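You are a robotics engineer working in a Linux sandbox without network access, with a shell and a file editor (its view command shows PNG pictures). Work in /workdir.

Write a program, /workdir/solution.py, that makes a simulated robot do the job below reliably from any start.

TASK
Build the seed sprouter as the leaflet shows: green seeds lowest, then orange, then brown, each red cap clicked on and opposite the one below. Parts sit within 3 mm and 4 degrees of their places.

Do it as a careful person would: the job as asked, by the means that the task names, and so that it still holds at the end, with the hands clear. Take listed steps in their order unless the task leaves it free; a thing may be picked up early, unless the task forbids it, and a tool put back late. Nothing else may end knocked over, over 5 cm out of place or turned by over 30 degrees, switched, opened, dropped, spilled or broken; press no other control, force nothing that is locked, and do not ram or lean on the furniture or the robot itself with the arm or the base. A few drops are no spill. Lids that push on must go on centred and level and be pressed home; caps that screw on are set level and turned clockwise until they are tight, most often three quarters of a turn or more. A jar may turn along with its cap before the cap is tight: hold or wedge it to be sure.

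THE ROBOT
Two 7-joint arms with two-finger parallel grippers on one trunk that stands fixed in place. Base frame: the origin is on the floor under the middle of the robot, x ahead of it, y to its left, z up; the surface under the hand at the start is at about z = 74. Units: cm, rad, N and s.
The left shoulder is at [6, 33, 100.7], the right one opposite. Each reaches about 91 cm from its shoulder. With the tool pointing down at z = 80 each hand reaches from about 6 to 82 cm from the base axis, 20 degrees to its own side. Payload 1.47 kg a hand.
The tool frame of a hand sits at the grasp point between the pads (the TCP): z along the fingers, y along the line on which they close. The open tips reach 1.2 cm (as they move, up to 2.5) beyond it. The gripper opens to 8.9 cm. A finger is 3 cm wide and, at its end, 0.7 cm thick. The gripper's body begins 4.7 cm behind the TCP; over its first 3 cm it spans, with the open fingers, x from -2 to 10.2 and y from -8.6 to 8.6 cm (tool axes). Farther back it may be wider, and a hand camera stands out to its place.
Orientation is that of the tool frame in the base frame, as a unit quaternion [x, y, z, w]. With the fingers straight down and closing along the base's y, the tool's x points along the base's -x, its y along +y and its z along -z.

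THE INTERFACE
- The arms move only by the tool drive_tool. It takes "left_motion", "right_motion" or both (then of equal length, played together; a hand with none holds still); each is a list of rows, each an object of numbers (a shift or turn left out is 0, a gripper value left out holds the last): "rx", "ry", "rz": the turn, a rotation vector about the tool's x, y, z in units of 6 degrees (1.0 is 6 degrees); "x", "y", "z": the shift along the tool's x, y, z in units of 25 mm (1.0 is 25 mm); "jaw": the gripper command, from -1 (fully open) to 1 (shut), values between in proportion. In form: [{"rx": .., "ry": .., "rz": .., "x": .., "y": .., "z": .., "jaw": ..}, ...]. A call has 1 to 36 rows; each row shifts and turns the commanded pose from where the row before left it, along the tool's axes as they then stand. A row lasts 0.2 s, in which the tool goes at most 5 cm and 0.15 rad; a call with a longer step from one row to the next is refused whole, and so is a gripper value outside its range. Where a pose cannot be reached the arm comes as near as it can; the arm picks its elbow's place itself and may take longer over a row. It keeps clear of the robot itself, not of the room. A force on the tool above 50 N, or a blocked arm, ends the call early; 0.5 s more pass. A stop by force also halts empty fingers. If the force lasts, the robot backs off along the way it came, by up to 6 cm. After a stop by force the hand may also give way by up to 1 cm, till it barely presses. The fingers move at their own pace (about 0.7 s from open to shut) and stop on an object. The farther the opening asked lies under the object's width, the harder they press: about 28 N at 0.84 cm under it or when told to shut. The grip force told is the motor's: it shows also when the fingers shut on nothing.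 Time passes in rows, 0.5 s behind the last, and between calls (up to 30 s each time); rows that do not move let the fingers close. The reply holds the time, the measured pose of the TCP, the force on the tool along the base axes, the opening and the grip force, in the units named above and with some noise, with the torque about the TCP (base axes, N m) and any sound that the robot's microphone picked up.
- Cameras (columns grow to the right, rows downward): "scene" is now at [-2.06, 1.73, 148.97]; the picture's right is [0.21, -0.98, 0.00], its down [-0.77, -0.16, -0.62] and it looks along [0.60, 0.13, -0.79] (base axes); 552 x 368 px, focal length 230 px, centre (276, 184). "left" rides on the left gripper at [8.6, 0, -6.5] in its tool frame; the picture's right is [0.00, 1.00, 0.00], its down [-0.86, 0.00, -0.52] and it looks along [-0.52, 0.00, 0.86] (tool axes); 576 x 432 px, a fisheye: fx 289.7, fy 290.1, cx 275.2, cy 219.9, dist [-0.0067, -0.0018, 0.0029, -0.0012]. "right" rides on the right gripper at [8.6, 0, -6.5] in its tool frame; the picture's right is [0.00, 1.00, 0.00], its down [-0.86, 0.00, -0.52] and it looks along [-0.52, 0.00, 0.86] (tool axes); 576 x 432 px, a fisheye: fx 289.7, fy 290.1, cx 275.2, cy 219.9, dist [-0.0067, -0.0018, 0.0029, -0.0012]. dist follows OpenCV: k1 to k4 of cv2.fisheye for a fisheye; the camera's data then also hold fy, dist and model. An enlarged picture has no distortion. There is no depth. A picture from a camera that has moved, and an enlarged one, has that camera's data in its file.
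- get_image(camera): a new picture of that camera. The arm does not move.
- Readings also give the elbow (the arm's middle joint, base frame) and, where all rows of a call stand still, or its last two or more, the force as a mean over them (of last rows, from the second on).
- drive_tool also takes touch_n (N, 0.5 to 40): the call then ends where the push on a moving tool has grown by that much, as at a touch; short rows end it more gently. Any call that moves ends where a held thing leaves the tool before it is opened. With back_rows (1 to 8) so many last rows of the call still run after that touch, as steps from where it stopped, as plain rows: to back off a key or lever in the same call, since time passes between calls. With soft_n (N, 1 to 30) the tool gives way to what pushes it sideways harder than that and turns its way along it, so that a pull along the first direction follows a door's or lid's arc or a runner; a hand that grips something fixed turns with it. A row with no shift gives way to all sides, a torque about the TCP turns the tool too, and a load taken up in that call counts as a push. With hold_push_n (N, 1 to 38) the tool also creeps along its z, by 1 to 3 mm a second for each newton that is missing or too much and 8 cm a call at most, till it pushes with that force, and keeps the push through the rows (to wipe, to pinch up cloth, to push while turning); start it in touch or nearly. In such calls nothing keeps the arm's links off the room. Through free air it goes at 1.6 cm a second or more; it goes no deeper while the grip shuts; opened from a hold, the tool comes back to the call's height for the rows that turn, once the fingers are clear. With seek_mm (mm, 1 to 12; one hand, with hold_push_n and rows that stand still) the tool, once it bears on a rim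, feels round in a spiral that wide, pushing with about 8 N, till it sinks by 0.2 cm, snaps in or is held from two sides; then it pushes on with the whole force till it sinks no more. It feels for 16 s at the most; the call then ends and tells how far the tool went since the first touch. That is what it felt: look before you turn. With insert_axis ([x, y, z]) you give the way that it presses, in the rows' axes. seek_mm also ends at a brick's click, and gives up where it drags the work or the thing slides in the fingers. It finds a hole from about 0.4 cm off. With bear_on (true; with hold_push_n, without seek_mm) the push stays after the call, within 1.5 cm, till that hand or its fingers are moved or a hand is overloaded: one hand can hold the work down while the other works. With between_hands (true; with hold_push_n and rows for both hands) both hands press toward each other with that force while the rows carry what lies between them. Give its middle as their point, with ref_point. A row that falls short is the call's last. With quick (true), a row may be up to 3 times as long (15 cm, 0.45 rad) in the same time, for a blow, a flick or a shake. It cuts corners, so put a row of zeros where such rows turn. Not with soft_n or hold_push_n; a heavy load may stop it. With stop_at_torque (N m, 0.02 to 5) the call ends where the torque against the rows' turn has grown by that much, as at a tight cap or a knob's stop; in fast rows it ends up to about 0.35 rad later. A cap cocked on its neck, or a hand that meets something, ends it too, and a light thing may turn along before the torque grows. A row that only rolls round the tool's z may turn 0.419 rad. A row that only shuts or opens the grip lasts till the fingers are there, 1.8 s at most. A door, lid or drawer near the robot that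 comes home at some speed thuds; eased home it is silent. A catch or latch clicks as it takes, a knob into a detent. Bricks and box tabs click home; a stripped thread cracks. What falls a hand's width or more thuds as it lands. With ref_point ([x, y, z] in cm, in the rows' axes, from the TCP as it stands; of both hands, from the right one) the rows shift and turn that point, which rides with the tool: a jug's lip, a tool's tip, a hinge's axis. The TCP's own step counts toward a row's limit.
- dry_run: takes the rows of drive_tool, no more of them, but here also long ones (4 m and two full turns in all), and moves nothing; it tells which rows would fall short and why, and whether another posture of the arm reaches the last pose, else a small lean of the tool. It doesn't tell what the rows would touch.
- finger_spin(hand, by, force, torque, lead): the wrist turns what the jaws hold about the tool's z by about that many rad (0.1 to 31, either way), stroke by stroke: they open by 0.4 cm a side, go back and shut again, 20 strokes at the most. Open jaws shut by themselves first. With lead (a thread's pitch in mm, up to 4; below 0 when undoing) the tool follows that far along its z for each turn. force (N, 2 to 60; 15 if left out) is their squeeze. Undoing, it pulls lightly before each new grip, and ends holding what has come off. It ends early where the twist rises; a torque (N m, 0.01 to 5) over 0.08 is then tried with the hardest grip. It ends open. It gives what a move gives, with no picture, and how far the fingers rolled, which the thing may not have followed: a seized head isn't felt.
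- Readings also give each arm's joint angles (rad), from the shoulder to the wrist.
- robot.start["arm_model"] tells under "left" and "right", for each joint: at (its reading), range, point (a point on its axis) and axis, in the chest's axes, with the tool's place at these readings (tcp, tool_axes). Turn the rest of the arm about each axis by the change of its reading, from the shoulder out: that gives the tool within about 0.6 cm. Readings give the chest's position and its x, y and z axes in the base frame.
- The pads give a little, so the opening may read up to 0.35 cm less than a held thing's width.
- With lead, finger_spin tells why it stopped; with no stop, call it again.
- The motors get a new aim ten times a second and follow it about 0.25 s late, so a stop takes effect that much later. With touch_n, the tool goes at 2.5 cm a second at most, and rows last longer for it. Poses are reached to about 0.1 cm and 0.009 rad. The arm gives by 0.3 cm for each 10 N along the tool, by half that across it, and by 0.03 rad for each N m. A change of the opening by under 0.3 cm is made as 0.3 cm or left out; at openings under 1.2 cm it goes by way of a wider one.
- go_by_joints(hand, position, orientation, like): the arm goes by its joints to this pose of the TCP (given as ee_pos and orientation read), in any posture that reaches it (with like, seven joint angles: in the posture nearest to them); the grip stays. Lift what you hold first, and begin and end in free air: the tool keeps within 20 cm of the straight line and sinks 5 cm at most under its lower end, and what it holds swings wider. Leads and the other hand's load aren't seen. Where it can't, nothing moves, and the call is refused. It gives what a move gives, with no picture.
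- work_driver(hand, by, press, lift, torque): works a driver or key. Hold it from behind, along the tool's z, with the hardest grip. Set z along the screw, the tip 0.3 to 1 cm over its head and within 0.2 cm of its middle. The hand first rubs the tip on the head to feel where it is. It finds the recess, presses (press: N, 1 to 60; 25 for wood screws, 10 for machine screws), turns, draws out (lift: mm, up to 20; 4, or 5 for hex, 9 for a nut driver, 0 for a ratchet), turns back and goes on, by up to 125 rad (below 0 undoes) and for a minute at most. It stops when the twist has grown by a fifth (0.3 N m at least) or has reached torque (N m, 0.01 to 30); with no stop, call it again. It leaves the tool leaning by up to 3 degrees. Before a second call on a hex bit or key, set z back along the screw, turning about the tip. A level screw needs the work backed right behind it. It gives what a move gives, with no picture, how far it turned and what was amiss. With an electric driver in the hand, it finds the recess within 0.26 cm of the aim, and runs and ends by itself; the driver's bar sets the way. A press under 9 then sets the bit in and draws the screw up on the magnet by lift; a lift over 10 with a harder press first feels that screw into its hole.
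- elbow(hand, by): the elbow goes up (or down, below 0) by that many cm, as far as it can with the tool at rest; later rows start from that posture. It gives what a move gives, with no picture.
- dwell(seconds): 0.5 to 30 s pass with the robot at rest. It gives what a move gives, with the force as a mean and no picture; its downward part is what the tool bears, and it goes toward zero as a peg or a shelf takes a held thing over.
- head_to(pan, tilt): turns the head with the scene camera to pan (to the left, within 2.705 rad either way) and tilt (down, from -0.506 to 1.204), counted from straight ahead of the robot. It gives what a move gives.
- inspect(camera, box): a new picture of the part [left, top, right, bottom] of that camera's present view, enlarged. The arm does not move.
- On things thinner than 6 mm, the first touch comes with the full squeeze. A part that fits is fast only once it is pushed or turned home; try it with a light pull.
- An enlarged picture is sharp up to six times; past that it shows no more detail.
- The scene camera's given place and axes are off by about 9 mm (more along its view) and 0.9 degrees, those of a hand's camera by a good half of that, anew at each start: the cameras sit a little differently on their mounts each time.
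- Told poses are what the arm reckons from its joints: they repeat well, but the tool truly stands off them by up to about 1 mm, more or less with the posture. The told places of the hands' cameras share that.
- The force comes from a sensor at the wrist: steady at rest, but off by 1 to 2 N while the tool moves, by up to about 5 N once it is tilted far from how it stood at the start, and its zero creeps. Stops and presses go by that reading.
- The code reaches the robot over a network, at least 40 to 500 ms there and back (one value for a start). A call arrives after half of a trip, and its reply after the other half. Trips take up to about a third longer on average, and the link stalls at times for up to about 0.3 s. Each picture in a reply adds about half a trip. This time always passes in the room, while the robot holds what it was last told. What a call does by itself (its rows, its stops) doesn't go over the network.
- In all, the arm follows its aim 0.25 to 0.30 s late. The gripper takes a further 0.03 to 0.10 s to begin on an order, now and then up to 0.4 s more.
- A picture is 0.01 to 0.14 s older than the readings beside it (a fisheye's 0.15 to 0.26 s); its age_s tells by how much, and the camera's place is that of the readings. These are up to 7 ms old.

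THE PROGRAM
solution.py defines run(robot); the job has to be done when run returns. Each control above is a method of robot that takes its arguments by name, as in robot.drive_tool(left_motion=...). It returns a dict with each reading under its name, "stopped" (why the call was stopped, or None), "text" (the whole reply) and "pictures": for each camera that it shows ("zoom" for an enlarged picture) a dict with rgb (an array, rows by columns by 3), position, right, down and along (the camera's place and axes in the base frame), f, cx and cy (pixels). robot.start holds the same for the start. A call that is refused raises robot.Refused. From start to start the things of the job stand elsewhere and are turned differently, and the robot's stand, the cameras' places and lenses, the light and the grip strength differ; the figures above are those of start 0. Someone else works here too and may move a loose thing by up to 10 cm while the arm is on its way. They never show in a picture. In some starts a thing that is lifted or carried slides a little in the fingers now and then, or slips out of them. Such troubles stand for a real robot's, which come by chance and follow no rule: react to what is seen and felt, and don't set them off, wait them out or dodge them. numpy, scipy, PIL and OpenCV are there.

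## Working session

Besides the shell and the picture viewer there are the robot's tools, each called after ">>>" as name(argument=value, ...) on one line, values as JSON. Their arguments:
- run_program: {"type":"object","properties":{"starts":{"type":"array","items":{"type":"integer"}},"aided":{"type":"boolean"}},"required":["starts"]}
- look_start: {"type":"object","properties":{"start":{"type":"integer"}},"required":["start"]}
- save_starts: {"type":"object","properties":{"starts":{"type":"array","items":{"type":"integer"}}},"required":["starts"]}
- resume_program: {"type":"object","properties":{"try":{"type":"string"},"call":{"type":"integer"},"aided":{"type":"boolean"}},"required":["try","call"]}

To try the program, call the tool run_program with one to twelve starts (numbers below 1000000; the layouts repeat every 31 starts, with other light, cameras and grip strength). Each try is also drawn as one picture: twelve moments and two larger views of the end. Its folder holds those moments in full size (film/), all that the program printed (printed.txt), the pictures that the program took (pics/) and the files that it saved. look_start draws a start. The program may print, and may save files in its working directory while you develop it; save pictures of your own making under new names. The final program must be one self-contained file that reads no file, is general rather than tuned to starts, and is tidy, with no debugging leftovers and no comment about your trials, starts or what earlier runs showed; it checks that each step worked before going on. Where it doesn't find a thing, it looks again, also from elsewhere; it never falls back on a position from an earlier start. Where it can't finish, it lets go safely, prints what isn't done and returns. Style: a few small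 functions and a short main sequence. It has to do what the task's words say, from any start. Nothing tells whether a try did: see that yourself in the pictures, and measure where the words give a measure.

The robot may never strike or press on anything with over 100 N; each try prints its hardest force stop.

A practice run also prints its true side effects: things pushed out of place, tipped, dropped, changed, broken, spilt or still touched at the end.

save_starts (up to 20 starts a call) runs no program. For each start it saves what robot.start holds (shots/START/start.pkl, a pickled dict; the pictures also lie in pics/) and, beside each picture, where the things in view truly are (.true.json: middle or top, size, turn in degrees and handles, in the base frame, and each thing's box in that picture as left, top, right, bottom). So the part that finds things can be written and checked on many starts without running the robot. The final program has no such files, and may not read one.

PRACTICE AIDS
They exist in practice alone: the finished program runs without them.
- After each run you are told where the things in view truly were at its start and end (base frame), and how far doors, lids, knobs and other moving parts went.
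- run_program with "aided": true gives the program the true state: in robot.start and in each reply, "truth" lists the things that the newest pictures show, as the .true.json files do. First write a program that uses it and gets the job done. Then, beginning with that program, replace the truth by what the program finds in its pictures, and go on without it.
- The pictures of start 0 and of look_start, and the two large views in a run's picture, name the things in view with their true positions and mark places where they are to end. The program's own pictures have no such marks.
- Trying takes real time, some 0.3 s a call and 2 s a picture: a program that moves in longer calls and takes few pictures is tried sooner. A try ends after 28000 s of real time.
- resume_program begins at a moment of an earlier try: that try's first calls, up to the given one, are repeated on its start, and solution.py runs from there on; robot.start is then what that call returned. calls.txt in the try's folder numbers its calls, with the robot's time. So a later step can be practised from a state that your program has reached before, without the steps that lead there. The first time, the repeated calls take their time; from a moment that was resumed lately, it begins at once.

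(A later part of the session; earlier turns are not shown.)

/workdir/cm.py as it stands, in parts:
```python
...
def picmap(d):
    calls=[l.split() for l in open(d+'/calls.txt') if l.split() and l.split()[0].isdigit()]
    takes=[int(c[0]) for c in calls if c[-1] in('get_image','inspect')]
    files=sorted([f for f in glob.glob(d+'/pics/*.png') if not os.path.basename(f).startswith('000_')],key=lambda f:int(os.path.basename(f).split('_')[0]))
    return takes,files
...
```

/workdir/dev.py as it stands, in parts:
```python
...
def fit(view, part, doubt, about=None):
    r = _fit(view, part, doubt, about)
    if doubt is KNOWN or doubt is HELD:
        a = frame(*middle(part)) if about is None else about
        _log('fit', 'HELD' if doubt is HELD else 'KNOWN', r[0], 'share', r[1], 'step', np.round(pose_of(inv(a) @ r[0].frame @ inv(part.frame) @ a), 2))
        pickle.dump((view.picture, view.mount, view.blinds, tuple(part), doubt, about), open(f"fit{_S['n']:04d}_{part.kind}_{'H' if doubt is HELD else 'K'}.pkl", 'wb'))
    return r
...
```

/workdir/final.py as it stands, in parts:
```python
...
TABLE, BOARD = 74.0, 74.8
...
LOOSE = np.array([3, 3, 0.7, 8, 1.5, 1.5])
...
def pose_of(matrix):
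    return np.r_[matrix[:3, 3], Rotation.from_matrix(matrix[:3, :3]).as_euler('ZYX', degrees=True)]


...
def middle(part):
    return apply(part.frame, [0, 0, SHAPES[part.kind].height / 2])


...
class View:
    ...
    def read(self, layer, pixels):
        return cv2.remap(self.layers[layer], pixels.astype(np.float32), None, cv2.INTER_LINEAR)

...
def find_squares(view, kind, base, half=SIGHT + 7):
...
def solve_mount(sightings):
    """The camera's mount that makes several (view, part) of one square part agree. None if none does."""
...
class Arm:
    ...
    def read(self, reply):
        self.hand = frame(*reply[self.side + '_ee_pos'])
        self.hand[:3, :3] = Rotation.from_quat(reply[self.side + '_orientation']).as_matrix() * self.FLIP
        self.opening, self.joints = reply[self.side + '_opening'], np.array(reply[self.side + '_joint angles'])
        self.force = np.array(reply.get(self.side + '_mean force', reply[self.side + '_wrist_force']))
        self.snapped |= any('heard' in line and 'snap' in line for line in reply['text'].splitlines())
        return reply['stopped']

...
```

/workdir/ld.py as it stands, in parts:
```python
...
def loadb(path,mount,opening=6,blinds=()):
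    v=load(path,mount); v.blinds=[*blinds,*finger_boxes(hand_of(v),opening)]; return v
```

```bash
cd /workdir; cat src/d_cell.py
```

```text
# ---------------------------------------------------------------- grips

Grip = namedtuple('Grip', 'frame opening cost')   # frame: the hand's, in the part's frame
Plan = namedtuple('Plan', 'arm grip goal')
IN_TIPPING_HAND = frame(-0.3, 0, 2.1)             # the TCP from the middle of a cap that is to be tipped


def pinch(x, z, yaw, tilt):
    """A hand that leans by tilt about its pads; upright, its TCP would stand at x and z."""
    return frame(x, 0, z - 1.5 + 1.3 * np.sin(np.radians(abs(tilt))), yaw, tilt) @ frame(z=1.5)


def footing(part):
    """A level frame under the part; for a lying cap, its x points to the dome."""
    if not is_upset(part):
        return part.frame
    return frame(*middle(part), heading(part.frame[:, 2])) @ frame(z=-0.9 if is_lying(part) else -1.2)


def grips_on(part, tilts=(0, 12, 24)):
    """Tiers are taken by a wall, grids and the lid by the knob, caps by the barrel."""
    if part.kind == 'tier':
        return [Grip(frame(yaw=wall) @ pinch(5.875, 5.0, yaw, tilt), 2.4, abs(tilt) / 12)
                for wall, yaw, tilt in product(range(0, 360, 90), (90, 270), tilts)]
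    level = inv(part.frame) @ footing(part)
    if is_lying(part):
        return [Grip(level @ frame(yaw=yaw) @ pinch(x, 2.75, 0, tilt), 3.4 if yaw % 180 else 2.8,
                     abs(tilt) / 12 + (yaw % 180) / 90 + abs(x))
                for yaw, x, tilt in product(range(0, 360, 90), (-0.9, 0, 0.9), tilts)]
    x, height, opening = {'grid': (KNOB, 3.3, 3.0), 'lid': (0, 3.6, 4.2), 'cap': (0, 3.2, 2.8)}[part.kind]
    askew = 0 if part.kind == 'cap' else 1.5
    return [Grip(level @ pinch(x, height, yaw, tilt), opening, abs(tilt) / 12 + (askew if yaw % 90 else 0))
            for yaw, tilt in product(range(0, 360, 30), tilts)]


def tipping_grip(cap):
    """The grip from which a turn of the wrist stands a lying cap up, or lays down one that is upside down."""
    hand = frame(*middle(cap), heading(-cap.frame[:, 2]) if lean(cap.frame) < 168 else -75, -15) @ IN_TIPPING_HAND
    return Grip(inv(cap.frame) @ hand, 2.8, 0)


def touches_on(cap, way, square):
    """Poses of the shut fingers on top of a cap, best with their tips reaching far behind it as seen along way."""
    top, touches = footing(cap)[:3, 3] + [0, 0, (1.8 if is_lying(cap) else 2.4) - 0.4], []
    for yaw, tilt, x, y in product(range(0, 360, 45), (-20, 0, 20), (-1, -0.5, 0, 0.5, 1), (-0.5, 0, 0.5)):
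        tips = frame(*top, square + yaw) @ frame(x, y)
        behind = (top - apply(tips, list(product((-1.5, 1.5), (-0.7, 0.7), [0])))) @ way
        hand = tips @ frame(z=1.5 * np.sin(np.radians(abs(tilt))), tilt=tilt) @ frame(z=TIP)
        touches.append(Grip(inv(cap.frame) @ hand, 0, abs(tilt) / 12 - behind.max()))
    return touches


def hooked_in(seat):
    """The way of a tier or the lid into a rim: one corner dips in and nudges the rim's, then the rest follows."""
    corner = frame(5.6, 5.6, 0, 45)
    dipped = corner @ frame(tilt=5) @ inv(corner)
    inside, beyond = frame(-0.3, -0.3, 0.25), frame(0.25, 0.25, 0.25)
    way = raised(inside, 2) @ dipped, inside @ dipped, beyond @ dipped, beyond, frame(z=0.2)
    return [seat @ pose for pose in way]


def cheapest(options, count):
    """The options, each of which begins with its cost, that cost least."""
    return sorted((option for option in options if np.isfinite(option[0])), key=lambda option: option[0])[:count]


def hollow_boxes(tier):
    """What bounds the room in a tier: its walls and all beyond them, its stem and the stack under it."""
    walls = [(tier.frame @ frame(yaw=90 * k), np.array([5.72, -15, 0]), np.array([15, 15, 4.6])) for k in range(4)]
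    return walls + [block(tier.frame @ frame(STEM), 0.6, 0, STEM_TOP), block(tier.frame, 6.1, -20, 0)]


# ---------------------------------------------------------------- the table and what is on it

class Bench:
    """Both arms, the loose things last seen and the stack, which is known by its top rim."""
    LOOKOUTS = [(56, 46), (56, 16), (57, -12), (40, -22), (38, 8), (38, 38), (70, -28), (72, 0),
                (70, 30), (66, 60), (46, 66), (54, -34)]

    def __init__(self, robot):
        self.left, self.right = self.arms = Arm(robot, 'left'), Arm(robot, 'right')
        self.active, self.things, self.kerbs, self.rim = self.right, [], [], None
        self.chance, self.setbacks = np.random.default_rng(0), 0
        self.scene = None   # where the hand was at the latest mishap

    def stack(self):
        """The stack as a box, if it has been found."""
        return [block(self.rim.frame, 6.1, TABLE - self.rim.frame[2, 3], 4.6)] if self.rim else []

    def obstacles(self, but, place):
        """Boxes of all known things but one. The stack is hollow for a hand that works at a place within it."""
        others = [thing for thing in self.things if apart(middle(thing), middle(but)) > 1.5]
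        within = abs(inv(self.rim.frame) @ place)[:2, 3].max() < 6
        boxes = self.kerbs + [box for thing in others for box in boxes_of(thing)]
        return boxes + (hollow_boxes(self.rim) if within else self.stack())

    def room(self, hand, body, boxes):
        """The least gap between body and boxes, and between the wrist and the stack."""
        return min(gap(apply(hand, body), boxes), gap(apply(hand, ring(7.6, 24.7)), self.stack()) - 7.5)

    def make_way(self, arm):
        if arm is not self.active:
            self.park(self.active)
            self.active = arm

    def travel(self, arm, goal):
        """Goes up, across and down to goal, no higher than needed. A steep tilt is taken up only at the ends."""
        body, boxes = arm.body(arm.opening), self.stack() + [block(frame(), 200, 0, BOARD + 4.6)]
        for height in range(82, 116, 2):
            first, last = (raised(hand, max(height - hand[2, 3], 0)) for hand in (arm.hand, goal))
            eased = [hand @ frame(tilt=-lean(hand)) if lean(hand) > 40 else hand for hand in (first, last)]
            way = [first, *eased, last]
            across = arm.path(way, 4, 15)[len(arm.path(way[:1], 4, 15)) - 1:]
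            if all(self.room(hand, body, boxes) > 1.2 for hand in across):
                break
        arm.move(*way, goal)

    def park(self, arm):
        self.travel(arm, arm.home)
        arm.relax()

    def look(self, arm, eye, tilt=20, twist=None):
        """Brings the camera to eye. After a setback the wrist is turned anew, so the fingers hide something else."""
        twist = twist or (150, 230, 90)[self.setbacks % 3]
        self.make_way(arm)
        if arm.is_cramped():
            self.park(arm)
        self.travel(arm, arm.lookout(np.array(eye, float), tilt, twist))

    def scan(self, spot, arm=None):
        """Looks down on spot and notes the loose things there. Gives the arm and its view."""
        arm = arm or min(self.arms, key=lambda a: apart(a.shoulder, spot) - 8 * (a is self.active))
        self.look(arm, [*spot[:2], max(104, self.rim.frame[2, 3] + 20 if self.rim else 0)])
        view = arm.view(self.stack())
        found = find_caps(view, TABLE + 0.4)
        for kind in ('tier', 'grid', 'lid') + (() if self.rim else ('bowl',)):
            found += find_squares(view, kind, TABLE if kind == 'bowl' else BOARD)
        found = [thing for thing in found if any(apart(middle(thing), a.shoulder) < 82 for a in self.arms)]
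        self.things = found + [thing for thing in self.things if not self.outdated(thing, view, found)]
        return arm, view

    @staticmethod
    def outdated(thing, view, found):
        if any(thing.kind == new.kind and apart(middle(thing), middle(new)) < SHAPES[new.kind].size for new in found):
            return True
        outline = middle(thing) + ring(0.7 * SHAPES[thing.kind].size, 0)
        return apart(middle(thing), view.eye) < SIGHT - 5 and view.sees(outline).all()

    def study(self, thing):
        """A thing's exact pose, seen from right above. None if it is not there."""
        for _ in range(3):
            arm, view = self.scan(middle(thing))
            alike = [new for new in self.things if new.kind == thing.kind and apart(middle(new), middle(thing)) < 12]
            if not alike:
                return None
            moved, thing = thing, min(alike, key=lambda new: apart(middle(new), middle(thing)))
            if apart(middle(thing), middle(moved)) < 4:
                part = cap_pose(arm.view_of(thing), thing) if thing.kind == 'cap' else faced(view, thing)
                self.kerbs = kerbs_by(view, part) if part and is_lying(part) else []
                return part

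    def search(self, kind, seeds=None):
        """Yields the loose parts of a kind: first round the latest mishap or as last seen, then from all over."""
        tried, first, self.scene = [], self.scene, None
        for spot in [first] + self.LOOKOUTS:
            if spot:
                self.scan(spot)
            hints = [thing for thing in self.things if thing.kind == kind]
            for hint in sorted(hints, key=lambda t: (t.seeds != seeds, apart(middle(t), first or self.left.shoulder))):
                if all(apart(middle(hint), place) > 2 for place in tried):
                    tried.append(middle(hint))
                    part = self.study(hint)
                    if part and seeds in (None, part.seeds):
                        yield part
        raise Mishap(f'no {kind} is to be found where it can be taken')

    def sightings_of(self, arm, part):
        """Views of part from many sides, each with the part as fitted to it."""
        twists, tilts = (60, 110, 160, 210, 255, 300), (25, 0, 30, 5, 10, 28)
        for offset, tilt, twist in zip(ring(5, 20, 6)[::-1], tilts, twists):
            self.look(arm, middle(part) + offset, tilt, twist)
            view = arm.view()
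            seen, share = fit(view, fit(view, part, LOOSE)[0], LOOSE)
            if share > 0.8:
                yield view, seen

    def calibrate(self, arm, spot):
        """Finds how the arm's camera sits, from views of the grid or lid nearest to spot."""
        self.scan(spot, arm)
        flat = [thing for thing in self.things if thing.kind in ('grid', 'lid')]
        if not flat:
            raise Mishap('no grid or lid is to be seen')
        sightings = list(self.sightings_of(arm, min(flat, key=lambda thing: apart(middle(thing), spot))))
        mount = solve_mount(sightings) if len(sightings) > 4 else None
        if mount is None:
            raise Mishap(f'the views of the {arm.side} camera do not agree')
        arm.mount = mount
        return True

    # ------------------------------------------------------------ carrying

    def plan(self, arm, part, grips, goals, approach, extra=()):
        """The easiest clear way to take part and set it at one of the goals (cost, frame). None if there is none.

        The more setbacks there have been, the likelier it is to be another way than before.
        """
        bodies, options = {grip.opening: arm.body(grip.opening) for grip in grips}, []

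        def crowding(grip, place):
            room = self.room(place @ grip.frame, bodies[grip.opening], [*self.obstacles(part, place), *extra])
            return np.inf if room < -0.1 else 3 * max(0.7 - room, 0)
        for grip in grips:
            grasp = part.frame @ grip.frame
            cost = grip.cost + arm.strain(grasp) + crowding(grip, part.frame)
            cost += (0.3 + self.setbacks) * self.chance.random()
            for price, goal in goals if np.isfinite(cost) else ():
                release = goal @ grip.frame
                effort = arm.strain(release) + abs(arm.twist(grasp) - arm.twist(release)) / 400
                options.append((cost + price + effort + 0.3 * self.chance.random(), grip, goal))
        options = [(cost + crowding(grip, goal), grip, goal) for cost, grip, goal in cheapest(options, 150)]
        for _, grip, goal in cheapest(options, 12):
            self.make_way(arm)
            grasp, release = part.frame @ grip.frame, goal @ grip.frame
            if arm.can_follow(raised(grasp, 12), grasp, raised(grasp, 12), approach(release), release):
                return Plan(arm, grip, goal)

    def reach(self, plan, part):
        """Checks from close by that part is still there and feels its way down to it. Gives the part as now seen."""
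        arm = plan.arm
        arm.gape = plan.grip.opening
        arm.set_jaws(arm.gape)
        self.travel(arm, raised(part.frame @ plan.grip.frame, HOVER))
        seen, share = fit(arm.view_of(part), part, KNOWN)
        if share < 0.45 or apart(middle(seen), middle(part)) > 0.8:
            raise Mishap(f'the {part.kind} is no longer where it was seen')
        arm.move(raised(seen.frame @ plan.grip.frame, 4))
        if arm.feel(seen.frame @ plan.grip.frame) > 1.0:
            arm.release()
            raise Mishap(f'the fingers met something on their way to the {part.kind}')
        return seen

    def take(self, plan, part):
        arm, seen = plan.arm, self.reach(plan, part)
        grasp = seen.frame @ plan.grip.frame
        short = arm.hand[2, 3] - grasp[2, 3]
        arm.move(raised(grasp, short + 0.12 if short > 0.08 else 0))
        arm.set_jaws(0)
        if part.kind != 'tier' and arm.opening < 1.0:
            arm.release()
            raise Mishap(f'the fingers missed the {part.kind}')
        self.things = [thing for thing in self.things if apart(middle(thing), middle(part)) > 1.5]
        arm.load, arm.origin = seen._replace(frame=inv(arm.hand) @ seen.frame), arm.hand
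        arm.rise(HOVER)

    def set_down(self, arm, hand):
        """Lowers the load at hand until it bears, on the board or the table, and lets go."""
        self.travel(arm, raised(hand, HOVER))
        arm.move(raised(hand, 2.5))
        arm.feel(raised(hand, -1.5), 0.12, 2.5)
        self.things.append(arm.held())
        arm.release()

    def put_back(self):
        """Returns what a hand still holds after a mishap to where it was taken."""
        if self.active.load:
            self.set_down(self.active, self.active.origin)

    def free_spots(self, part):
        """Bare places for part within the left hand's reach, as (cost, place). White parts go on dark ground."""
        view = self.scan((44, 4))[1]
        spots = [(apart(spot, (40, 0)) / 20 + (8 * tone if SHAPES[part.kind].colour == 'white' else 0), spot)
                 for spot, tone in bare_spots(view, 3.5 if part.kind == 'cap' else 8.5)
                 if spot[0] > 30 and apart(spot, self.left.shoulder) < 64 and apart(spot, middle(part)) > 5
                 and gap(spot + [0, 0, 1], self.stack()) > 11]
        return cheapest(spots, 60)

    def shift(self, arm, part, grips, goals):
        """Carries part to one of the goals on the table. False if the arm has no way to do so."""
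        plan = self.plan(arm, part, grips, goals, lambda hand: raised(hand, 8))
        if plan:
            self.take(plan, part)
            self.set_down(arm, plan.goal @ plan.grip.frame)
        return bool(plan)

    def rake(self, arm, cap):
        """Rolls or draws a cap that is hemmed in toward open ground, with the shut fingers lightly on top of it."""
        boxes, axis = self.obstacles(cap, cap.frame), cap.frame[:3, 2]
        way = max(ring(1.5, 0), key=lambda way: gap(middle(cap) + way + [0, 0, 0.6], boxes) - abs(way @ axis))
        plan = self.plan(arm, cap, touches_on(cap, way, heading(self.rim.frame[:, 0])),
                         [(0, frame(*way) @ cap.frame)], lambda hand: raised(hand, 8))
        if plan:
            self.reach(plan, cap)
            arm.drive(arm.rows(arm.path([frame(*1.4 * way) @ arm.hand], 0.12, 1)), hold_push_n=3, soft_n=6)
            arm.rise(HOVER)
        return bool(plan)

    def restage(self, part):
        """Sets part down where the left hand can take it well. An upset cap is tipped, or laid so that it can be."""
        spots, foot = self.free_spots(part), footing(part)[:3, 3]
        goals = [(cost, frame(*spot + [0, 0, 0.4], yaw) @ frame(*-foot) @ part.frame)
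                 for (cost, spot), yaw in product(spots[:20], range(0, 360, 90))]
        if is_upset(part):
            grip = tipping_grip(part)
            tipped = [(cost, frame(*spot + [0, 0, 1.75], yaw, 61) @ IN_TIPPING_HAND @ inv(grip.frame))
                      for (cost, spot), yaw in product(spots, (-60, -75))]
            if self.shift(self.right, part, [grip], tipped):
                return True
            goals = [(cost + self.right.strain(goal @ grip.frame), goal) for cost, goal in goals]
        arms = sorted(self.arms, key=lambda arm: apart(arm.shoulder, middle(part)))
        return (any(self.shift(arm, part, grips_on(part, (-22, 0, 12, 24)), goals) for arm in arms)
                or part.kind == 'cap' and any(self.rake(arm, part) for arm in arms))


# ---------------------------------------------------------------- building

class Builder(Bench):
    ATTEMPTS = 24
    NUDGES = [(0, 0), (0, 0), (0.12, 0), (-0.12, 0), (0, 0.12), (0, -0.12)]

    def prepare(self):
        for arm in self.arms:
            arm.set_jaws(6)
            self.park(arm)
        for arm in reversed(self.arms):
            spots = sorted(self.LOOKOUTS[:6], key=lambda spot: (spot[0] < 50, -arm.sign * spot[1]))
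            self.persist(lambda count: self.calibrate(arm, spots[count % 6]))
        self.persist(self.find_bowl)

    def find_bowl(self, _):
        self.rim = upright(next(self.search('bowl')))
        self.things = [thing for thing in self.things if thing.kind != 'bowl']
        return True

    def seats(self, kind):
        """The frames, on the present top of the stack, in which a part of this kind is at home."""
        if kind == 'cap':
            return [self.rim.frame @ frame(STEM, 0, FLOOR + 0.1, yaw) for yaw in range(0, 360, 30)]
        if kind == 'grid':
            return [self.rim.frame @ frame(z=FLOOR)]
        yaws = [180] if kind == self.rim.kind == 'tier' else range(0, 360, 90)
        return [self.rim.frame @ frame(z=SHAPES[self.rim.kind].height - FOOT, yaw=yaw) for yaw in yaws]

    def is_home(self, part):
        offset = inv(self.seats(part.kind)[0]) @ part.frame
        if part.kind == 'cap':
            return norm(offset[:2, 3]) < 0.7 and lean(offset) < 15
        centred = part.kind != 'grid' or norm(offset[:2, 3]) < 0.5
        facing = part.kind == 'lid' or self.rim.kind == 'bowl' or abs(heading(offset[:, 0])) < 45
        return centred and facing and abs(offset[2, 3]) < 0.25 and lean(offset) < 1.8

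    def inspect(self, kind):
        """Looks down on the stack, following it if it was moved. Gives the part of this kind on it, if any."""
        base, centre = self.seats(kind)[0][2, 3], middle(self.rim)
        for _ in range(3):
            self.look(self.left, [*centre[:2], middle(self.rim)[2] + 26])
            view = self.left.view()
            found = [] if kind == 'cap' else find_squares(view, kind, base, 15 if kind == 'grid' else 19)
            rims = [] if found and kind != 'grid' else outlines(view, self.rim.kind, self.rim.frame[2, 3], 19)
            if not rims + found:
                raise Mishap('the stack is not to be seen')
            centre = middle((found + rims)[0])
            if apart(centre, view.eye) < 3:
                break
        self.rim = upright(nearest_turn(rims[0], self.rim)) if rims else self.rim
        if kind == 'cap':
            return self.cap_in_tier(view)
        if found and not faced(view, found[0]):
            raise Mishap(f'the {kind} on the stack is not seen plainly')
        return faced(view, found[0]) if found else None

    def cap_in_tier(self, view):
        floor = self.rim.frame[2, 3] + FLOOR
        hints = [hint for hint in find_caps(view, floor, 10) if gap(middle(hint), self.stack()) < -0.3]
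        cap = cap_pose(self.left.view_of(hints[0]), hints[0]) if hints else None
        return cap and cap._replace(frame=raised(cap.frame, floor - footing(cap)[2, 3]))

    def vantage(self, hand):
        """A pose turned as hand is, from which the camera sees the stack's rim past the load."""
        turn = frame(0, 0, 0, *pose_of(hand)[3:])
        return frame(*middle(self.rim) + [*3 * turn[:2, 0], 22]) @ turn @ frame(*-CAMERA)

    def measure_in_hand(self, hand):
        """Measures the stack's rim. Gives the load's frame in the hand, in which it may have slid."""
        arm = self.left
        self.travel(arm, self.vantage(hand))
        view, held = arm.view(), arm.held()
        close = arm.view_of(held) if held.kind == 'cap' else view
        slides = np.array([0, 0.5, 1, 1.5] if held.kind == 'tier' else [0])
        fits = [fit(close, held._replace(frame=raised(held.frame, -slide)), HELD, arm.hand @ frame(z=-1.5))
                for slide in slides]
        load, share = fits[np.argmax([share for _, share in fits] - 0.16 * slides)]
        if share < 0.4:
            raise Mishap(f'the {load.kind} is not seen in the fingers')
        view.blinds += boxes_of(load)
        rim, share = fit(view, self.rim, KNOWN)
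        if share < 0.55:
            raise Mishap('the stack is no longer where it was seen')
        self.rim = upright(rim)
        return inv(arm.hand) @ load.frame

    def fit_in(self, plan):
        """Lowers the load into its seat, trying again a little to the side if it lands too high."""
        arm, seat = plan.arm, inv(self.rim.frame) @ plan.goal
        for nudge in self.NUDGES:
            hold = inv(self.measure_in_hand(plan.goal @ plan.grip.frame)) @ frame(*nudge)
            place = self.rim.frame @ seat
            hand = place @ hold
            arm.move(raised(hand, 6.5))
            if arm.load.kind in ('tier', 'lid'):
                above, *way = [pose @ hold for pose in hooked_in(place)]
                arm.move(above)
                arm.creep(way, 0.12, 6)
            else:
                arm.move(raised(hand, 4.8 if arm.load.kind == 'grid' else 2))
            if -0.7 < arm.feel(raised(hand, -0.8), 0.14) - 0.8 < 0.28:
                return arm.release()
            arm.rise(HOVER)
        raise Mishap(f'the {arm.load.kind} does not go into its place')

    def click_cap(self):
        """Presses on the cap with shut fingers until it snaps on, yielding to any sideways push."""
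        arm, top = self.left, FLOOR + SHAPES['cap'].height
        hand = min((self.rim.frame @ frame(STEM, 0, top + TIP, yaw) for yaw in (0, 180)), key=arm.strain)
        self.make_way(arm)
        arm.set_jaws(0)
        self.travel(arm, raised(hand, 4))
        arm.move(raised(hand, 2.2))
        rest = arm.force
        arm.feel(raised(hand, -0.3), 0.14)
        while not arm.snapped and arm.hand[2, 3] > hand[2, 3] - 1.6:
            push = arm.force - rest
            if arm.drive(arm.rows([frame(*0.03 * push[:2], -0.25) @ arm.hand]) + [{}] * 2):
                break
        arm.rise(10)

    def bring(self, part):
        """Fits part if the left hand can do so as it lies, else sets it down afresh. False if neither can be done."""
        goals = [(0, seat) for seat in self.seats(part.kind)]
        cap = boxes_of(Part('cap', self.seats('cap')[0])) if part.kind == 'grid' else []
        grips = [] if is_upset(part) else grips_on(part)
        plan = self.plan(self.left, part, grips, goals, self.vantage, cap)
        if plan:
            self.take(plan, part)
            self.fit_in(plan)
        return bool(plan) or self.restage(part)

    def persist(self, attempt):
        """Repeats attempt until it reports success. A mishap only costs one of the attempts."""
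        self.setbacks, trouble = 0, 'the part did not go into its place'
        for count in range(self.ATTEMPTS):
            try:
                self.put_back()
                if attempt(count):
                    return
            except Mishap as mishap:
                trouble, self.setbacks, self.scene = str(mishap), self.setbacks + 1, tuple(self.active.hand[:2, 3])
        raise Mishap(trouble)

    def install(self, kind, seeds):
        """Works at one step until the stack is seen to have the part in its place."""
        def attempt(count):
            part = self.inspect(kind) if count else None
            if not part:
                next(loose for loose in self.search(kind, seeds) if self.bring(loose))
            elif not self.is_home(part):
                self.bring(part)
            elif kind == 'cap' and not self.left.snapped:
                self.click_cap()
            else:
                self.rim = upright(part) if kind == 'tier' else self.rim
                return True
        self.left.snapped = False
        self.persist(attempt)

    def withdraw(self):
        with suppress(Mishap):
            self.put_back()
        for arm in self.arms:
            with suppress(Mishap):
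                self.park(arm)


def run(robot):
    builder, steps = Builder(robot), []
    for seeds in ('green', 'orange', 'brown'):
        steps += [('tier', None), ('cap', None), ('grid', seeds)]
    steps.append(('lid', None))
    try:
        builder.prepare()
        while steps:
            builder.install(*steps[0])
            steps.pop(0)
    except Mishap as mishap:
        print(f'Stopped, as {mishap}. Not done:', ', '.join(' '.join(filter(None, step[::-1])) for step in steps))
    builder.withdraw()
```

```bash
cd /workdir; cat dev.py; cat cm.py; cat ld.py; cat mont.py; ls runs/022_start97 | head -30; ls runs/022_start97/pics | head -40
```

```text
# ---- development logging (not part of the final program)
import pickle, time, traceback
_run = run
_LOG = open('log.txt', 'w', buffering=1)
_S = dict(truth=[], n=0, depth=0, t=0)
_KIND = {'drip bowl': 'bowl', 'sprouting tier': 'tier', 'sprouter lid': 'lid', 'bean seed grid': 'grid', 'lentil seed grid': 'grid', 'radish seed grid': 'grid', 'siphon cap': 'cap'}
np.set_printoptions(suppress=True, linewidth=200)
def _f(x):
    if isinstance(x, Part):
        p = pose_of(x.frame); m = middle(x)
        if x.kind == 'cap': p[3:] = heading(x.frame[:, 2]), lean(x.frame), 0
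        s = f"{x.kind}{':' + x.seeds if x.seeds else ''}({m[0]:.2f} {m[1]:.2f} {m[2]:.2f} | {p[3]:.1f} {p[4]:.1f} {p[5]:.1f})"
        ts = [t for t in _S['truth'] if _KIND.get(t['name']) == x.kind]
        if ts and m[2] > 50:
            t = min(ts, key=lambda t: norm(m - t['centre']))
            s += f" err{np.round(m - t['centre'], 2)} {(p[3] - t['yaw'] + 45) % 90 - 45:.1f} tt{t['tilt']}"
        return s
    if isinstance(x, Plan): return f"{x.arm.side} grip{_f(x.grip.frame)} goal{_f(x.goal)}"
    if isinstance(x, Arm): return x.side
    if isinstance(x, View): return 'view'
    if isinstance(x, np.ndarray): return str(np.round(pose_of(x), 1) if x.shape == (4, 4) else np.round(x, 2))
    if isinstance(x, (float, np.floating)): return f'{x:.2f}'
    if isinstance(x, tuple): return '(' + ', '.join(map(_f, x)) + ')'
    if isinstance(x, list): return f'[{len(x)}]'
    if callable(x): return ''
    return str(x)
def _log(*a): print(f"{_S['n']:4d} " + ' ' * _S['depth'] + ' '.join(map(_f, a)), file=_LOG)
def _wrap(cls, name, before=True, extra=None):
    fn = getattr(cls, name)
    def w(self, *a, **k):
        if before: _log('>', name, *a)
        _S['depth'] += 1
        try: r = fn(self, *a, **k)
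        except Mishap as e:
            if not hasattr(e, 'logged'): _log('!! MISHAP', name, e); e.logged = 1
            raise
        finally: _S['depth'] -= 1
        if name not in ('take', 'fit_in', 'set_down') and (r is not None or extra or not before): _log('<', name, *(a if before is False else ()), '=', r, *(extra(self, *a) if extra else ()))
        return r
    setattr(cls, name, w)
for _n in ('install', 'click_cap'): _wrap(Builder, _n)
_take = Builder.take
_PLANT = dict(cap=0, grid=0)
def _t(s, plan, part):
    _take(s, plan, part); arm = plan.arm; level = round((s.rim.frame[2, 3] - 77.8) / 4)
    key = (part.kind, level); _PLANT.setdefault(key, _PLANT.get(part.kind, 0))
    if _PLANT[key] > 0 and arm.side == 'left':
        _PLANT[key] -= 1; R = _RNG
        if part.kind == 'cap': at = frame(yaw=90 * R.integers(4)) @ (frame(4.4, R.choice([4.4, 3.8, R.uniform(-4, 4)]), 5.3) if R.random() < 0.7 else frame(7.3, R.uniform(-5, 5), 5.3))
        else: at = frame(*R.uniform(-2.5, 2.5, 2), 7)
        spot = (s.rim.frame @ at)[:3, 3]
        hands = [frame(*spot, R.uniform(0, 360), R.uniform(0, 24)) @ frame(z=3.2) for _ in range(6)]
        s.travel(arm, min(hands, key=arm.strain)); arm.release(); _log('~ PLANTED', part.kind, at[:2, 3])
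        raise Mishap('TEST plant')
Builder.take = _t
for _n in ('study', 'plan', 'inspect', 'take', 'restage', 'fit_in', 'set_down', 'rake'): _wrap(Builder, _n, None)
_wrap(Builder, 'calibrate', False, lambda s, arm, *a: (arm.mount,))
_wrap(Builder, 'scan', False, lambda s, *a: (' '.join(f"{t.kind[0]}{(t.seeds or '')[:1]}{middle(t)[0]:.0f},{middle(t)[1]:.0f}" for t in s.things),))
_wrap(Arm, 'feel', False, lambda s, g, *a: ('off', (s.hand - g)[:2, 3], 'F', s.force))
_creep = Arm.creep
def _c(s, goals, *a):
    r = _creep(s, goals, *a)
    if len(goals) > 1: _log('hook', str(r)[:60], 'off', (s.hand - goals[-1])[:3, 3], 'F', s.force)
    return r
Arm.creep = _c
_kerbs = kerbs_by
def kerbs_by(view, cap):
    r = _kerbs(view, cap)
    if r: _log('kerb', r[0][0], r[0][1])
    return r
def _wrist(start, side, joints):
    m = start['arm_model'][side]; p = np.array(m['point'][5], float)
    for i in range(4, -1, -1):
        p = Rotation.from_rotvec(np.array(m['axis'][i]) * (joints[i] - m['at'][i])).apply(p - m['point'][i]) + m['point'][i]
    return p + start['chest position']
_fit = fit
def fit(view, part, doubt, about=None):
    r = _fit(view, part, doubt, about)
    if doubt is KNOWN or doubt is HELD:
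        a = frame(*middle(part)) if about is None else about
        _log('fit', 'HELD' if doubt is HELD else 'KNOWN', r[0], 'share', r[1], 'step', np.round(pose_of(inv(a) @ r[0].frame @ inv(part.frame) @ a), 2))
        pickle.dump((view.picture, view.mount, view.blinds, tuple(part), doubt, about), open(f"fit{_S['n']:04d}_{part.kind}_{'H' if doubt is HELD else 'K'}.pkl", 'wb'))
    return r
_STRESS = {}
_STEPS = 99
_install = Builder.install
def _in(s, *a):
    _S['steps'] = _S.get('steps', 0) + 1
    if _S['steps'] > _STEPS: raise Mishap('TEST end')
    _install(s, *a)
Builder.install = _in
_drive = Arm.drive
def _d(s, rows, **k):
    r = _drive(s, rows, **k)
    if 'hold_push_n' in k: _log('rake drag', str(r)[:80], s.hand, 'F', s.force)
    return r
Arm.drive = _d
_LEFT, _ARMS = dict(cap=3, grid=3, tier=3, lid=2), {}
_init = Arm.__init__
def _i(s, robot, side): _init(s, robot, side); _ARMS[side] = s
Arm.__init__ = _i
class _Robot:
    def __init__(s, r): s.r = r; s.start = r.start; s.Refused = r.Refused
    def __getattr__(s, name):
        def call(**k):
            _S['n'] += 1
            if name == 'drive_tool' and 'touch_n' not in k and _STRESS:
                key = list(k)[0]; arm = _ARMS.get(key.split('_')[0]); rows = k[key]
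                if arm and arm.load and len(rows) > 6 and _LEFT.get(arm.load.kind, 0) > 0 and _RNG.random() < _STRESS.get(arm.load.kind, 0) * len(rows) / 60:
                    _LEFT[arm.load.kind] -= 1
                    i = _RNG.integers(0, len(rows) - 3); rows = [dict(row) for row in rows[:i + 3]]
                    rows[i]['jaw'] = 1 - 2 * (arm.opening + 0.9) / 8.9
                    r = dict(s.r.drive_tool(**{key: rows})); r['stopped'] = 'TEST: the held thing left the tool'
                    _log('~ TESTDROP', arm.load.kind, str(r[arm.side + '_ee_pos']))
                    return r
            try: r = getattr(s.r, name)(**k)
            except s.r.Refused as e: _log('REFUSED', name, e); raise
            if r.get('truth') and name in ('get_image', 'inspect'): _S['truth'] = r['truth']
            heard = [l for l in r['text'].splitlines() if 'heard' in l]
            if heard or (r['stopped'] and 'touch_n' not in k): _log('~', name, str(r['stopped']).split('; the commanded')[0], *heard)
            elif r['stopped'] and 'as much as was asked' not in str(r['stopped']): _log('~', name, r['stopped'])
            if name == 'dry_run' and any('fall short' in key for key in r): _log('~ dry', str([v for key, v in r.items() if 'fall short' in key])[:160])
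            if name == 'go_by_joints': _log('~ joints', str(r[k['hand'] + '_joint angles']))
            if name == 'drive_tool' and len(list(k.values())[0]) == 3 and abs(list(k.values())[0][0].get('z', 0) - 0.1) < 0.004: _log('~ press', str(r.get('left_mean force')), str(r['left_ee_pos']))
            if name == 'drive_tool':
                side = list(k)[0].split('_')[0]; j = r[side + '_joint angles']; w = _wrist(s.start, side, j)
                if w[2] < 88 or r[side + '_elbow'][2] < 95 or j[5] < 0: _log('low', side, w, str(r[side + '_elbow']), str(j))
            return r
        return call
def run(robot):
    global _RNG
    t = time.process_time(); _RNG = np.random.default_rng(int(robot.start['pictures']['scene']['rgb'].sum()))
    try: _run(_Robot(robot))
    except Exception: traceback.print_exc(file=_LOG); print('CRASH')
    print('calls', _S['n'], 'cpu', round(time.process_time() - t))
import os,glob
def picmap(d):
    calls=[l.split() for l in open(d+'/calls.txt') if l.split() and l.split()[0].isdigit()]
    takes=[int(c[0]) for c in calls if c[-1] in('get_image','inspect')]
    files=sorted([f for f in glob.glob(d+'/pics/*.png') if not os.path.basename(f).startswith('000_')],key=lambda f:int(os.path.basename(f).split('_')[0]))
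    return takes,files
if __name__=='__main__':
    for d in sorted(glob.glob('runs/017*')):
        t,f=picmap(d); print(d,len(t),len(f),t[:3],f[:3],t[-1],f[-1])
import json,glob,pickle,sys
exec(open('final.py').read())
np.set_printoptions(suppress=True,precision=2,linewidth=200)
def load(path,mount=np.zeros(6),blinds=()):
    j=json.load(open(path[:-4]+'.json')); j['rgb']=cv2.cvtColor(cv2.imread(path),cv2.COLOR_BGR2RGB)
    return View(j,np.array(mount,float),blinds)
def hand_of(v):
    h=np.eye(4); h[:3,:3]=(np.linalg.inv(CAMERA_AXES)@v.axes).T; h[:3,3]=v.place-h[:3,:3]@CAMERA; return h
def loadb(path,mount,opening=6,blinds=()):
    v=load(path,mount); v.blinds=[*blinds,*finger_boxes(hand_of(v),opening)]; return v
import sys, cv2, numpy as np
# mont.py out ncols size files...
out, nc, sz = sys.argv[1], int(sys.argv[2]), int(sys.argv[3])
ims=[]
for f in sys.argv[4:]:
    im=cv2.imread(f); k=sz/max(im.shape[:2]); im=cv2.resize(im,None,fx=k,fy=k,interpolation=cv2.INTER_AREA if k<1 else cv2.INTER_CUBIC)
    cv2.putText(im,f.split('/')[-1][:-4],(3,14),0,0.45,(0,255,255),1); ims.append(im)
H=max(i.shape[0] for i in ims); W=max(i.shape[1] for i in ims)
ims=[cv2.copyMakeBorder(i,0,H-i.shape[0],0,W-i.shape[1],0) for i in ims]
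while len(ims)%nc: ims.append(np.zeros_like(ims[0]))
cv2.imwrite(out,np.vstack([np.hstack(ims[i:i+nc]) for i in range(0,len(ims),nc)]))
calls.txt
film
film.png
fit0145_tier_K.pkl
fit0152_bowl_K.pkl
fit0152_tier_H.pkl
fit0174_cap_K.pkl
fit0197_cap_K.pkl
fit0205_cap_H.pkl
fit0205_tier_K.pkl
fit0240_grid_K.pkl
fit0247_grid_H.pkl
fit0247_tier_K.pkl
fit0263_tier_K.pkl
fit0270_tier_H.pkl
fit0270_tier_K.pkl
fit0291_cap_K.pkl
fit0318_cap_K.pkl
fit0341_cap_K.pkl
fit0349_cap_H.pkl
fit0349_tier_K.pkl
fit0381_grid_K.pkl
fit0388_grid_H.pkl
fit0388_tier_K.pkl
fit0404_tier_K.pkl
fit0411_tier_H.pkl
fit0411_tier_K.pkl
fit0431_cap_K.pkl
fit0439_cap_H.pkl
fit0439_tier_K.pkl
000_left.json
000_left.png
000_right.json
000_right.png
000_scene.json
000_scene.png
011_right.json
011_right.png
016_right.json
016_right.png
020_right.json
020_right.png
024_right.json
024_right.png
028_right.json
028_right.png
031_right.json
031_right.png
035_right.json
035_right.png
039_right.json
039_right.png
043_right.json
043_right.png
047_right.json
047_right.png
051_right.json
051_right.png
054_right.json
054_right.png
058_right.json
058_right.png
062_right.json
062_right.png
065_right.json
065_right.png
070_right.json
070_right.png
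074_right.json
074_right.png
```

```bash
cd /workdir; cat > k1.py <<'EOF'
exec(open('ld.py').read())
from cm import picmap
d='runs/022_start97'
t,f=picmap(d)
print(list(zip(t,[x.split('/')[-1] for x in f]))[:40])
EOF
python3 k1.py; ls runs/022_start97/pics/*_right.png | sed -n 2,36p > /tmp/l.txt; python3 mont.py a.png 7 280 $(cat /tmp/l.txt)
```

```text
[(8, '011_right.png'), (11, '016_right.png'), (14, '020_right.png'), (17, '024_right.png'), (20, '028_right.png'), (23, '031_right.png'), (26, '035_right.png'), (29, '039_right.png'), (32, '043_right.png'), (35, '047_right.png'), (38, '051_right.png'), (41, '054_right.png'), (44, '058_right.png'), (47, '062_right.png'), (50, '065_right.png'), (53, '070_right.png'), (56, '074_right.png'), (59, '077_right.png'), (62, '081_right.png'), (65, '084_right.png'), (68, '088_right.png'), (71, '092_right.png'), (74, '096_right.png'), (77, '099_right.png'), (80, '103_right.png'), (83, '106_right.png'), (86, '110_right.png'), (89, '113_right.png'), (92, '117_right.png'), (95, '121_right.png'), (98, '124_right.png'), (101, '127_right.png'), (104, '131_right.png'), (107, '134_right.png'), (110, '138_right.png'), (114, '142_left.png'), (117, '146_left.png'), (120, '150_left.png'), (123, '153_left.png'), (126, '156_left.png')]
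```

View /workdir/a.png

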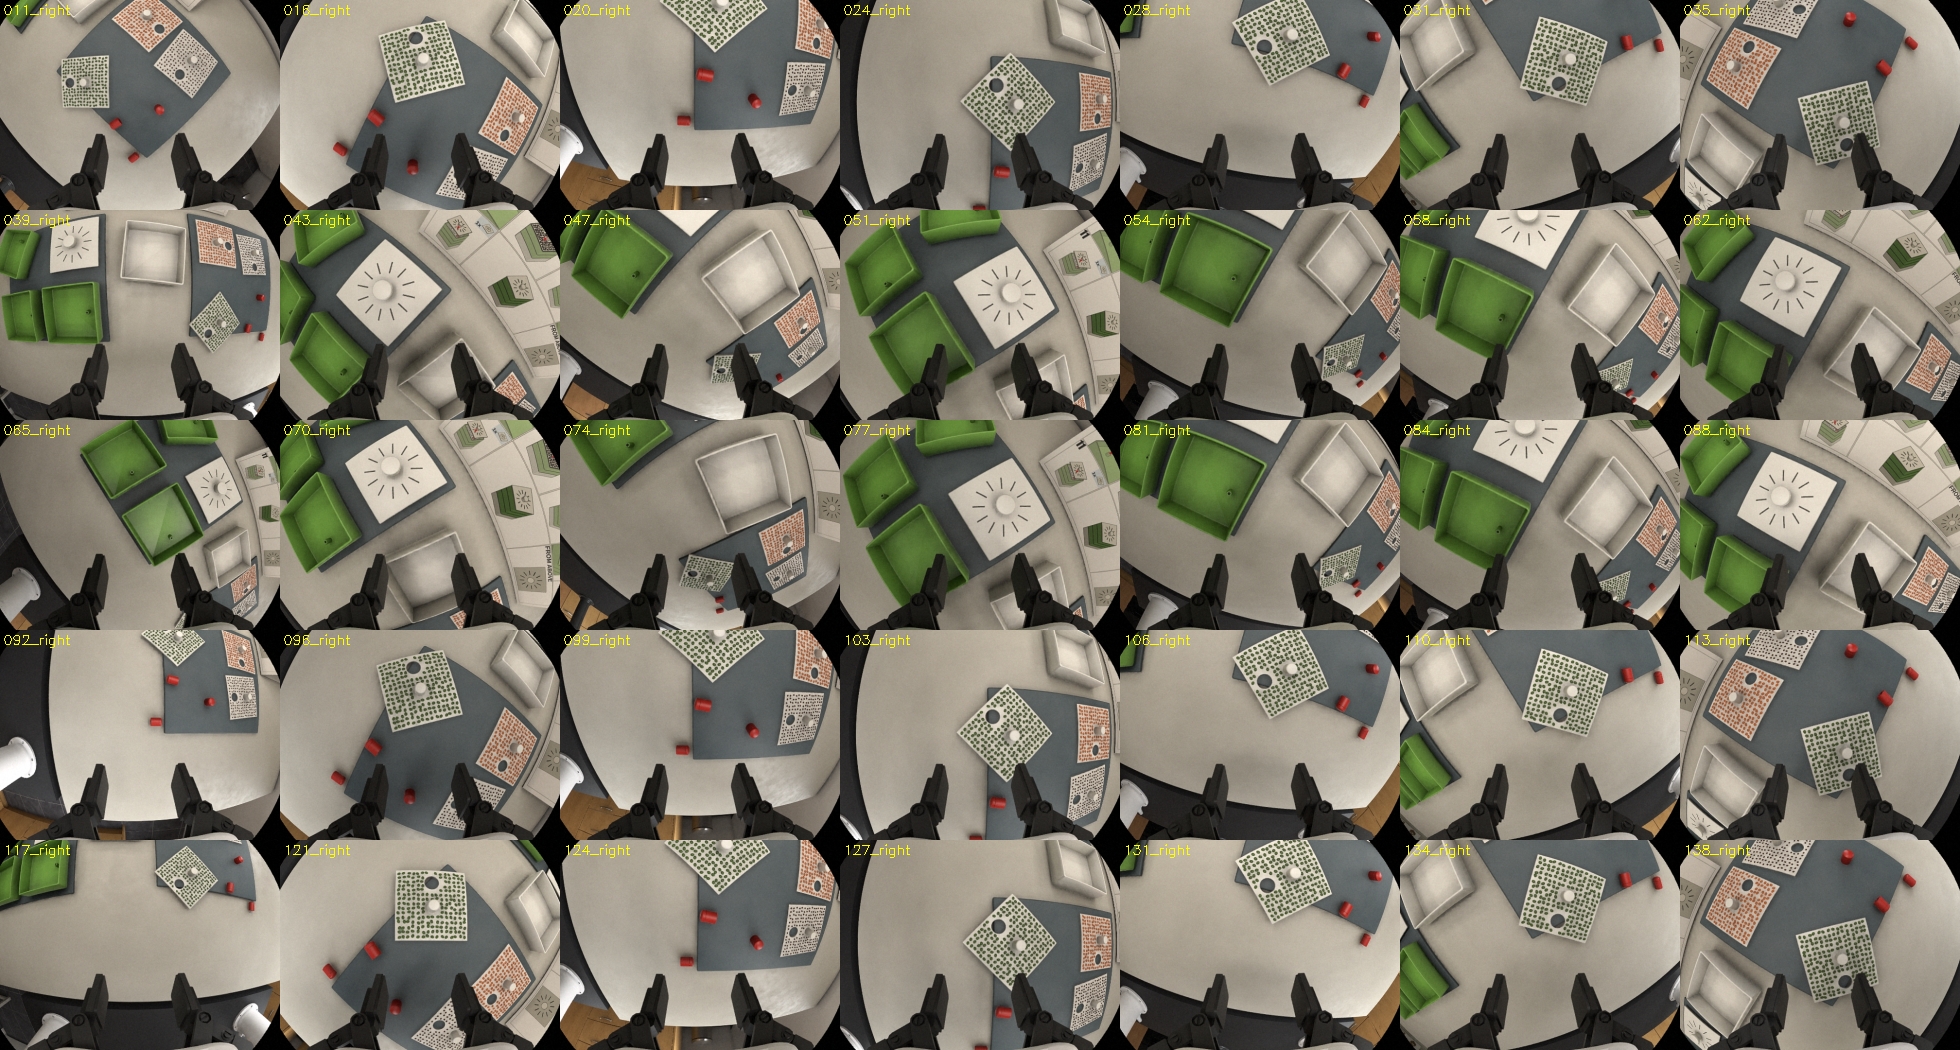

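```bash
cd /workdir; cat > k1.py <<'EOF'
exec(open('ld.py').read())
from cm import picmap
d='runs/022_start97'
t,f=picmap(d)
for a in range(5):
    v=loadb(f[a*7],np.zeros(6))
    th=find_squares(v,'grid',BOARD)+find_squares(v,'lid',BOARD)
    print('attempt',a,[(p.kind,p.seeds,middle(p)) for p in th])
    if a in(0,): P=[p for p in th if p.seeds=='green'][0]; G=P
    elif a in (1,2): P=[p for p in th if p.kind=='lid'][0]
    else: P=([p for p in th if p.seeds=='green']+[G])[0]
    S=[]
    for x in f[a*7+1:a*7+7]:
        v=loadb(x,np.zeros(6)); seen,share=fit(v,fit(v,P,LOOSE)[0],LOOSE)
        print('  ',x[-13:],round(share,2),pose_of(seen.frame))
        if share>0.8:S.append((v,seen))
    print('   n',len(S),solve_mount(S) if len(S)>2 else None)
EOF
python3 k1.py; grep -c . /dev/null; grep -h "MISHAP calibrate" runs/0{1,2}*/log.txt | wc -l; grep -l "MISHAP calibrate" runs/0{1,2}*/log.txt; grep -h "< calibrate" runs/0{1,2}*/log.txt | wc -l
```

```text
attempt 0 [('grid', 'brown', array([ 67.99, -17.57,  75.78])), ('grid', 'green', array([48.9 , -4.66, 75.57])), ('grid', 'orange', array([68.52, -4.57, 75.71]))]
   016_right.png 0.51 [48.95 -4.73 74.26 44.88 -0.06  0.54]
   020_right.png 0.99 [49.49 -4.52 74.65 44.84  0.03  0.39]
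   024_right.png 0.99 [49.53 -4.33 74.32 44.8  -0.19 -0.57]
   028_right.png 0.99 [48.5  -4.55 74.54 44.87  0.19 -0.57]
   031_right.png 0.49 [48.85 -4.71 74.49 44.78  0.14  0.17]
   035_right.png 0.58 [48.99 -4.49 74.35 44.72  0.07  0.18]
   n 3 [-0.48 -0.43 -0.52  0.08 -0.24  0.1 ]
attempt 1 [('grid', 'green', array([48.44, -4.42, 75.83])), ('lid', None, array([66.87, 29.26, 75.93]))]
   043_right.png 0.98 [67.48 29.02 74.31  1.75 -0.02 -0.17]
   047_right.png 0.76 [67.39 28.92 74.33  1.7   0.36 -0.09]
   051_right.png 0.99 [67.76 29.05 74.29  1.72 -0.32 -0.39]
   054_right.png 0.6 [67.2  29.02 74.33  1.77  0.36 -0.06]
   058_right.png 1.0 [67.19 29.01 74.44  1.76 -0.09 -0.12]
   062_right.png 1.0 [67.3  29.04 74.25  1.77  0.16 -0.21]
   n 4 [-0.5  -0.46 -0.42  0.36 -0.33 -0.05]
attempt 2 [('lid', None, array([67.72, 29.02, 76.06]))]
   070_right.png 1.0 [67.69 29.05 74.29  1.75 -0.03 -0.22]
   074_right.png 0.0 [67.73 29.01 74.46  1.8  -0.21 -0.17]
   077_right.png 1.0 [67.74 29.05 74.28  1.73 -0.2  -0.43]
   081_right.png 0.78 [67.19 28.98 74.45  1.77 -0.21 -0.17]
   084_right.png 1.0 [67.21 29.   74.44  1.77 -0.31 -0.05]
   088_right.png 0.99 [67.31 29.04 74.26  1.77  0.02 -0.05]
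   n 4 [-0.54 -0.43 -0.47  0.23 -0.09  0.09]
attempt 3 [('grid', 'green', array([49.36, -4.52, 75.82]))]
   096_right.png 1.0 [49.69 -4.04 74.33 44.84 -0.08 -0.42]
   099_right.png 1.0 [49.45 -4.53 74.56 44.83  0.25 -0.49]
   103_right.png 1.0 [49.53 -4.33 74.36 44.8   0.25 -0.58]
   106_right.png 1.0 [48.47 -4.56 74.51 44.89  0.21 -0.6 ]
   110_right.png 0.49 [48.98 -4.87 74.48 44.72  0.46  0.08]
   113_right.png 0.57 [49.14 -4.65 74.37 44.73  0.44  0.28]
   n 4 [-0.5  -0.39 -0.49  0.21 -0.27  0.21]
attempt 4 [('grid', 'green', array([48.46, -4.43, 75.69]))]
   121_right.png 0.49 [48.79 -4.75 74.35 44.87 -0.35 -0.38]
   124_right.png 1.0 [49.49 -4.53 74.56 44.81  0.06 -0.48]
   127_right.png 1.0 [49.52 -4.33 74.33 44.82 -0.12 -0.72]
   131_right.png 0.98 [48.49 -4.54 74.53 44.85  0.19 -0.51]
   134_right.png 1.0 [48.15 -4.   74.52 44.82  0.   -0.2 ]
   138_right.png 0.99 [48.2  -3.72 74.36 44.78 -0.25  0.11]
   n 5 [-0.56 -0.4  -0.5   0.22 -0.02  0.19]
0
6
runs/016_start36/log.txt
runs/019_start67/log.txt
runs/022_start97/log.txt
114
```

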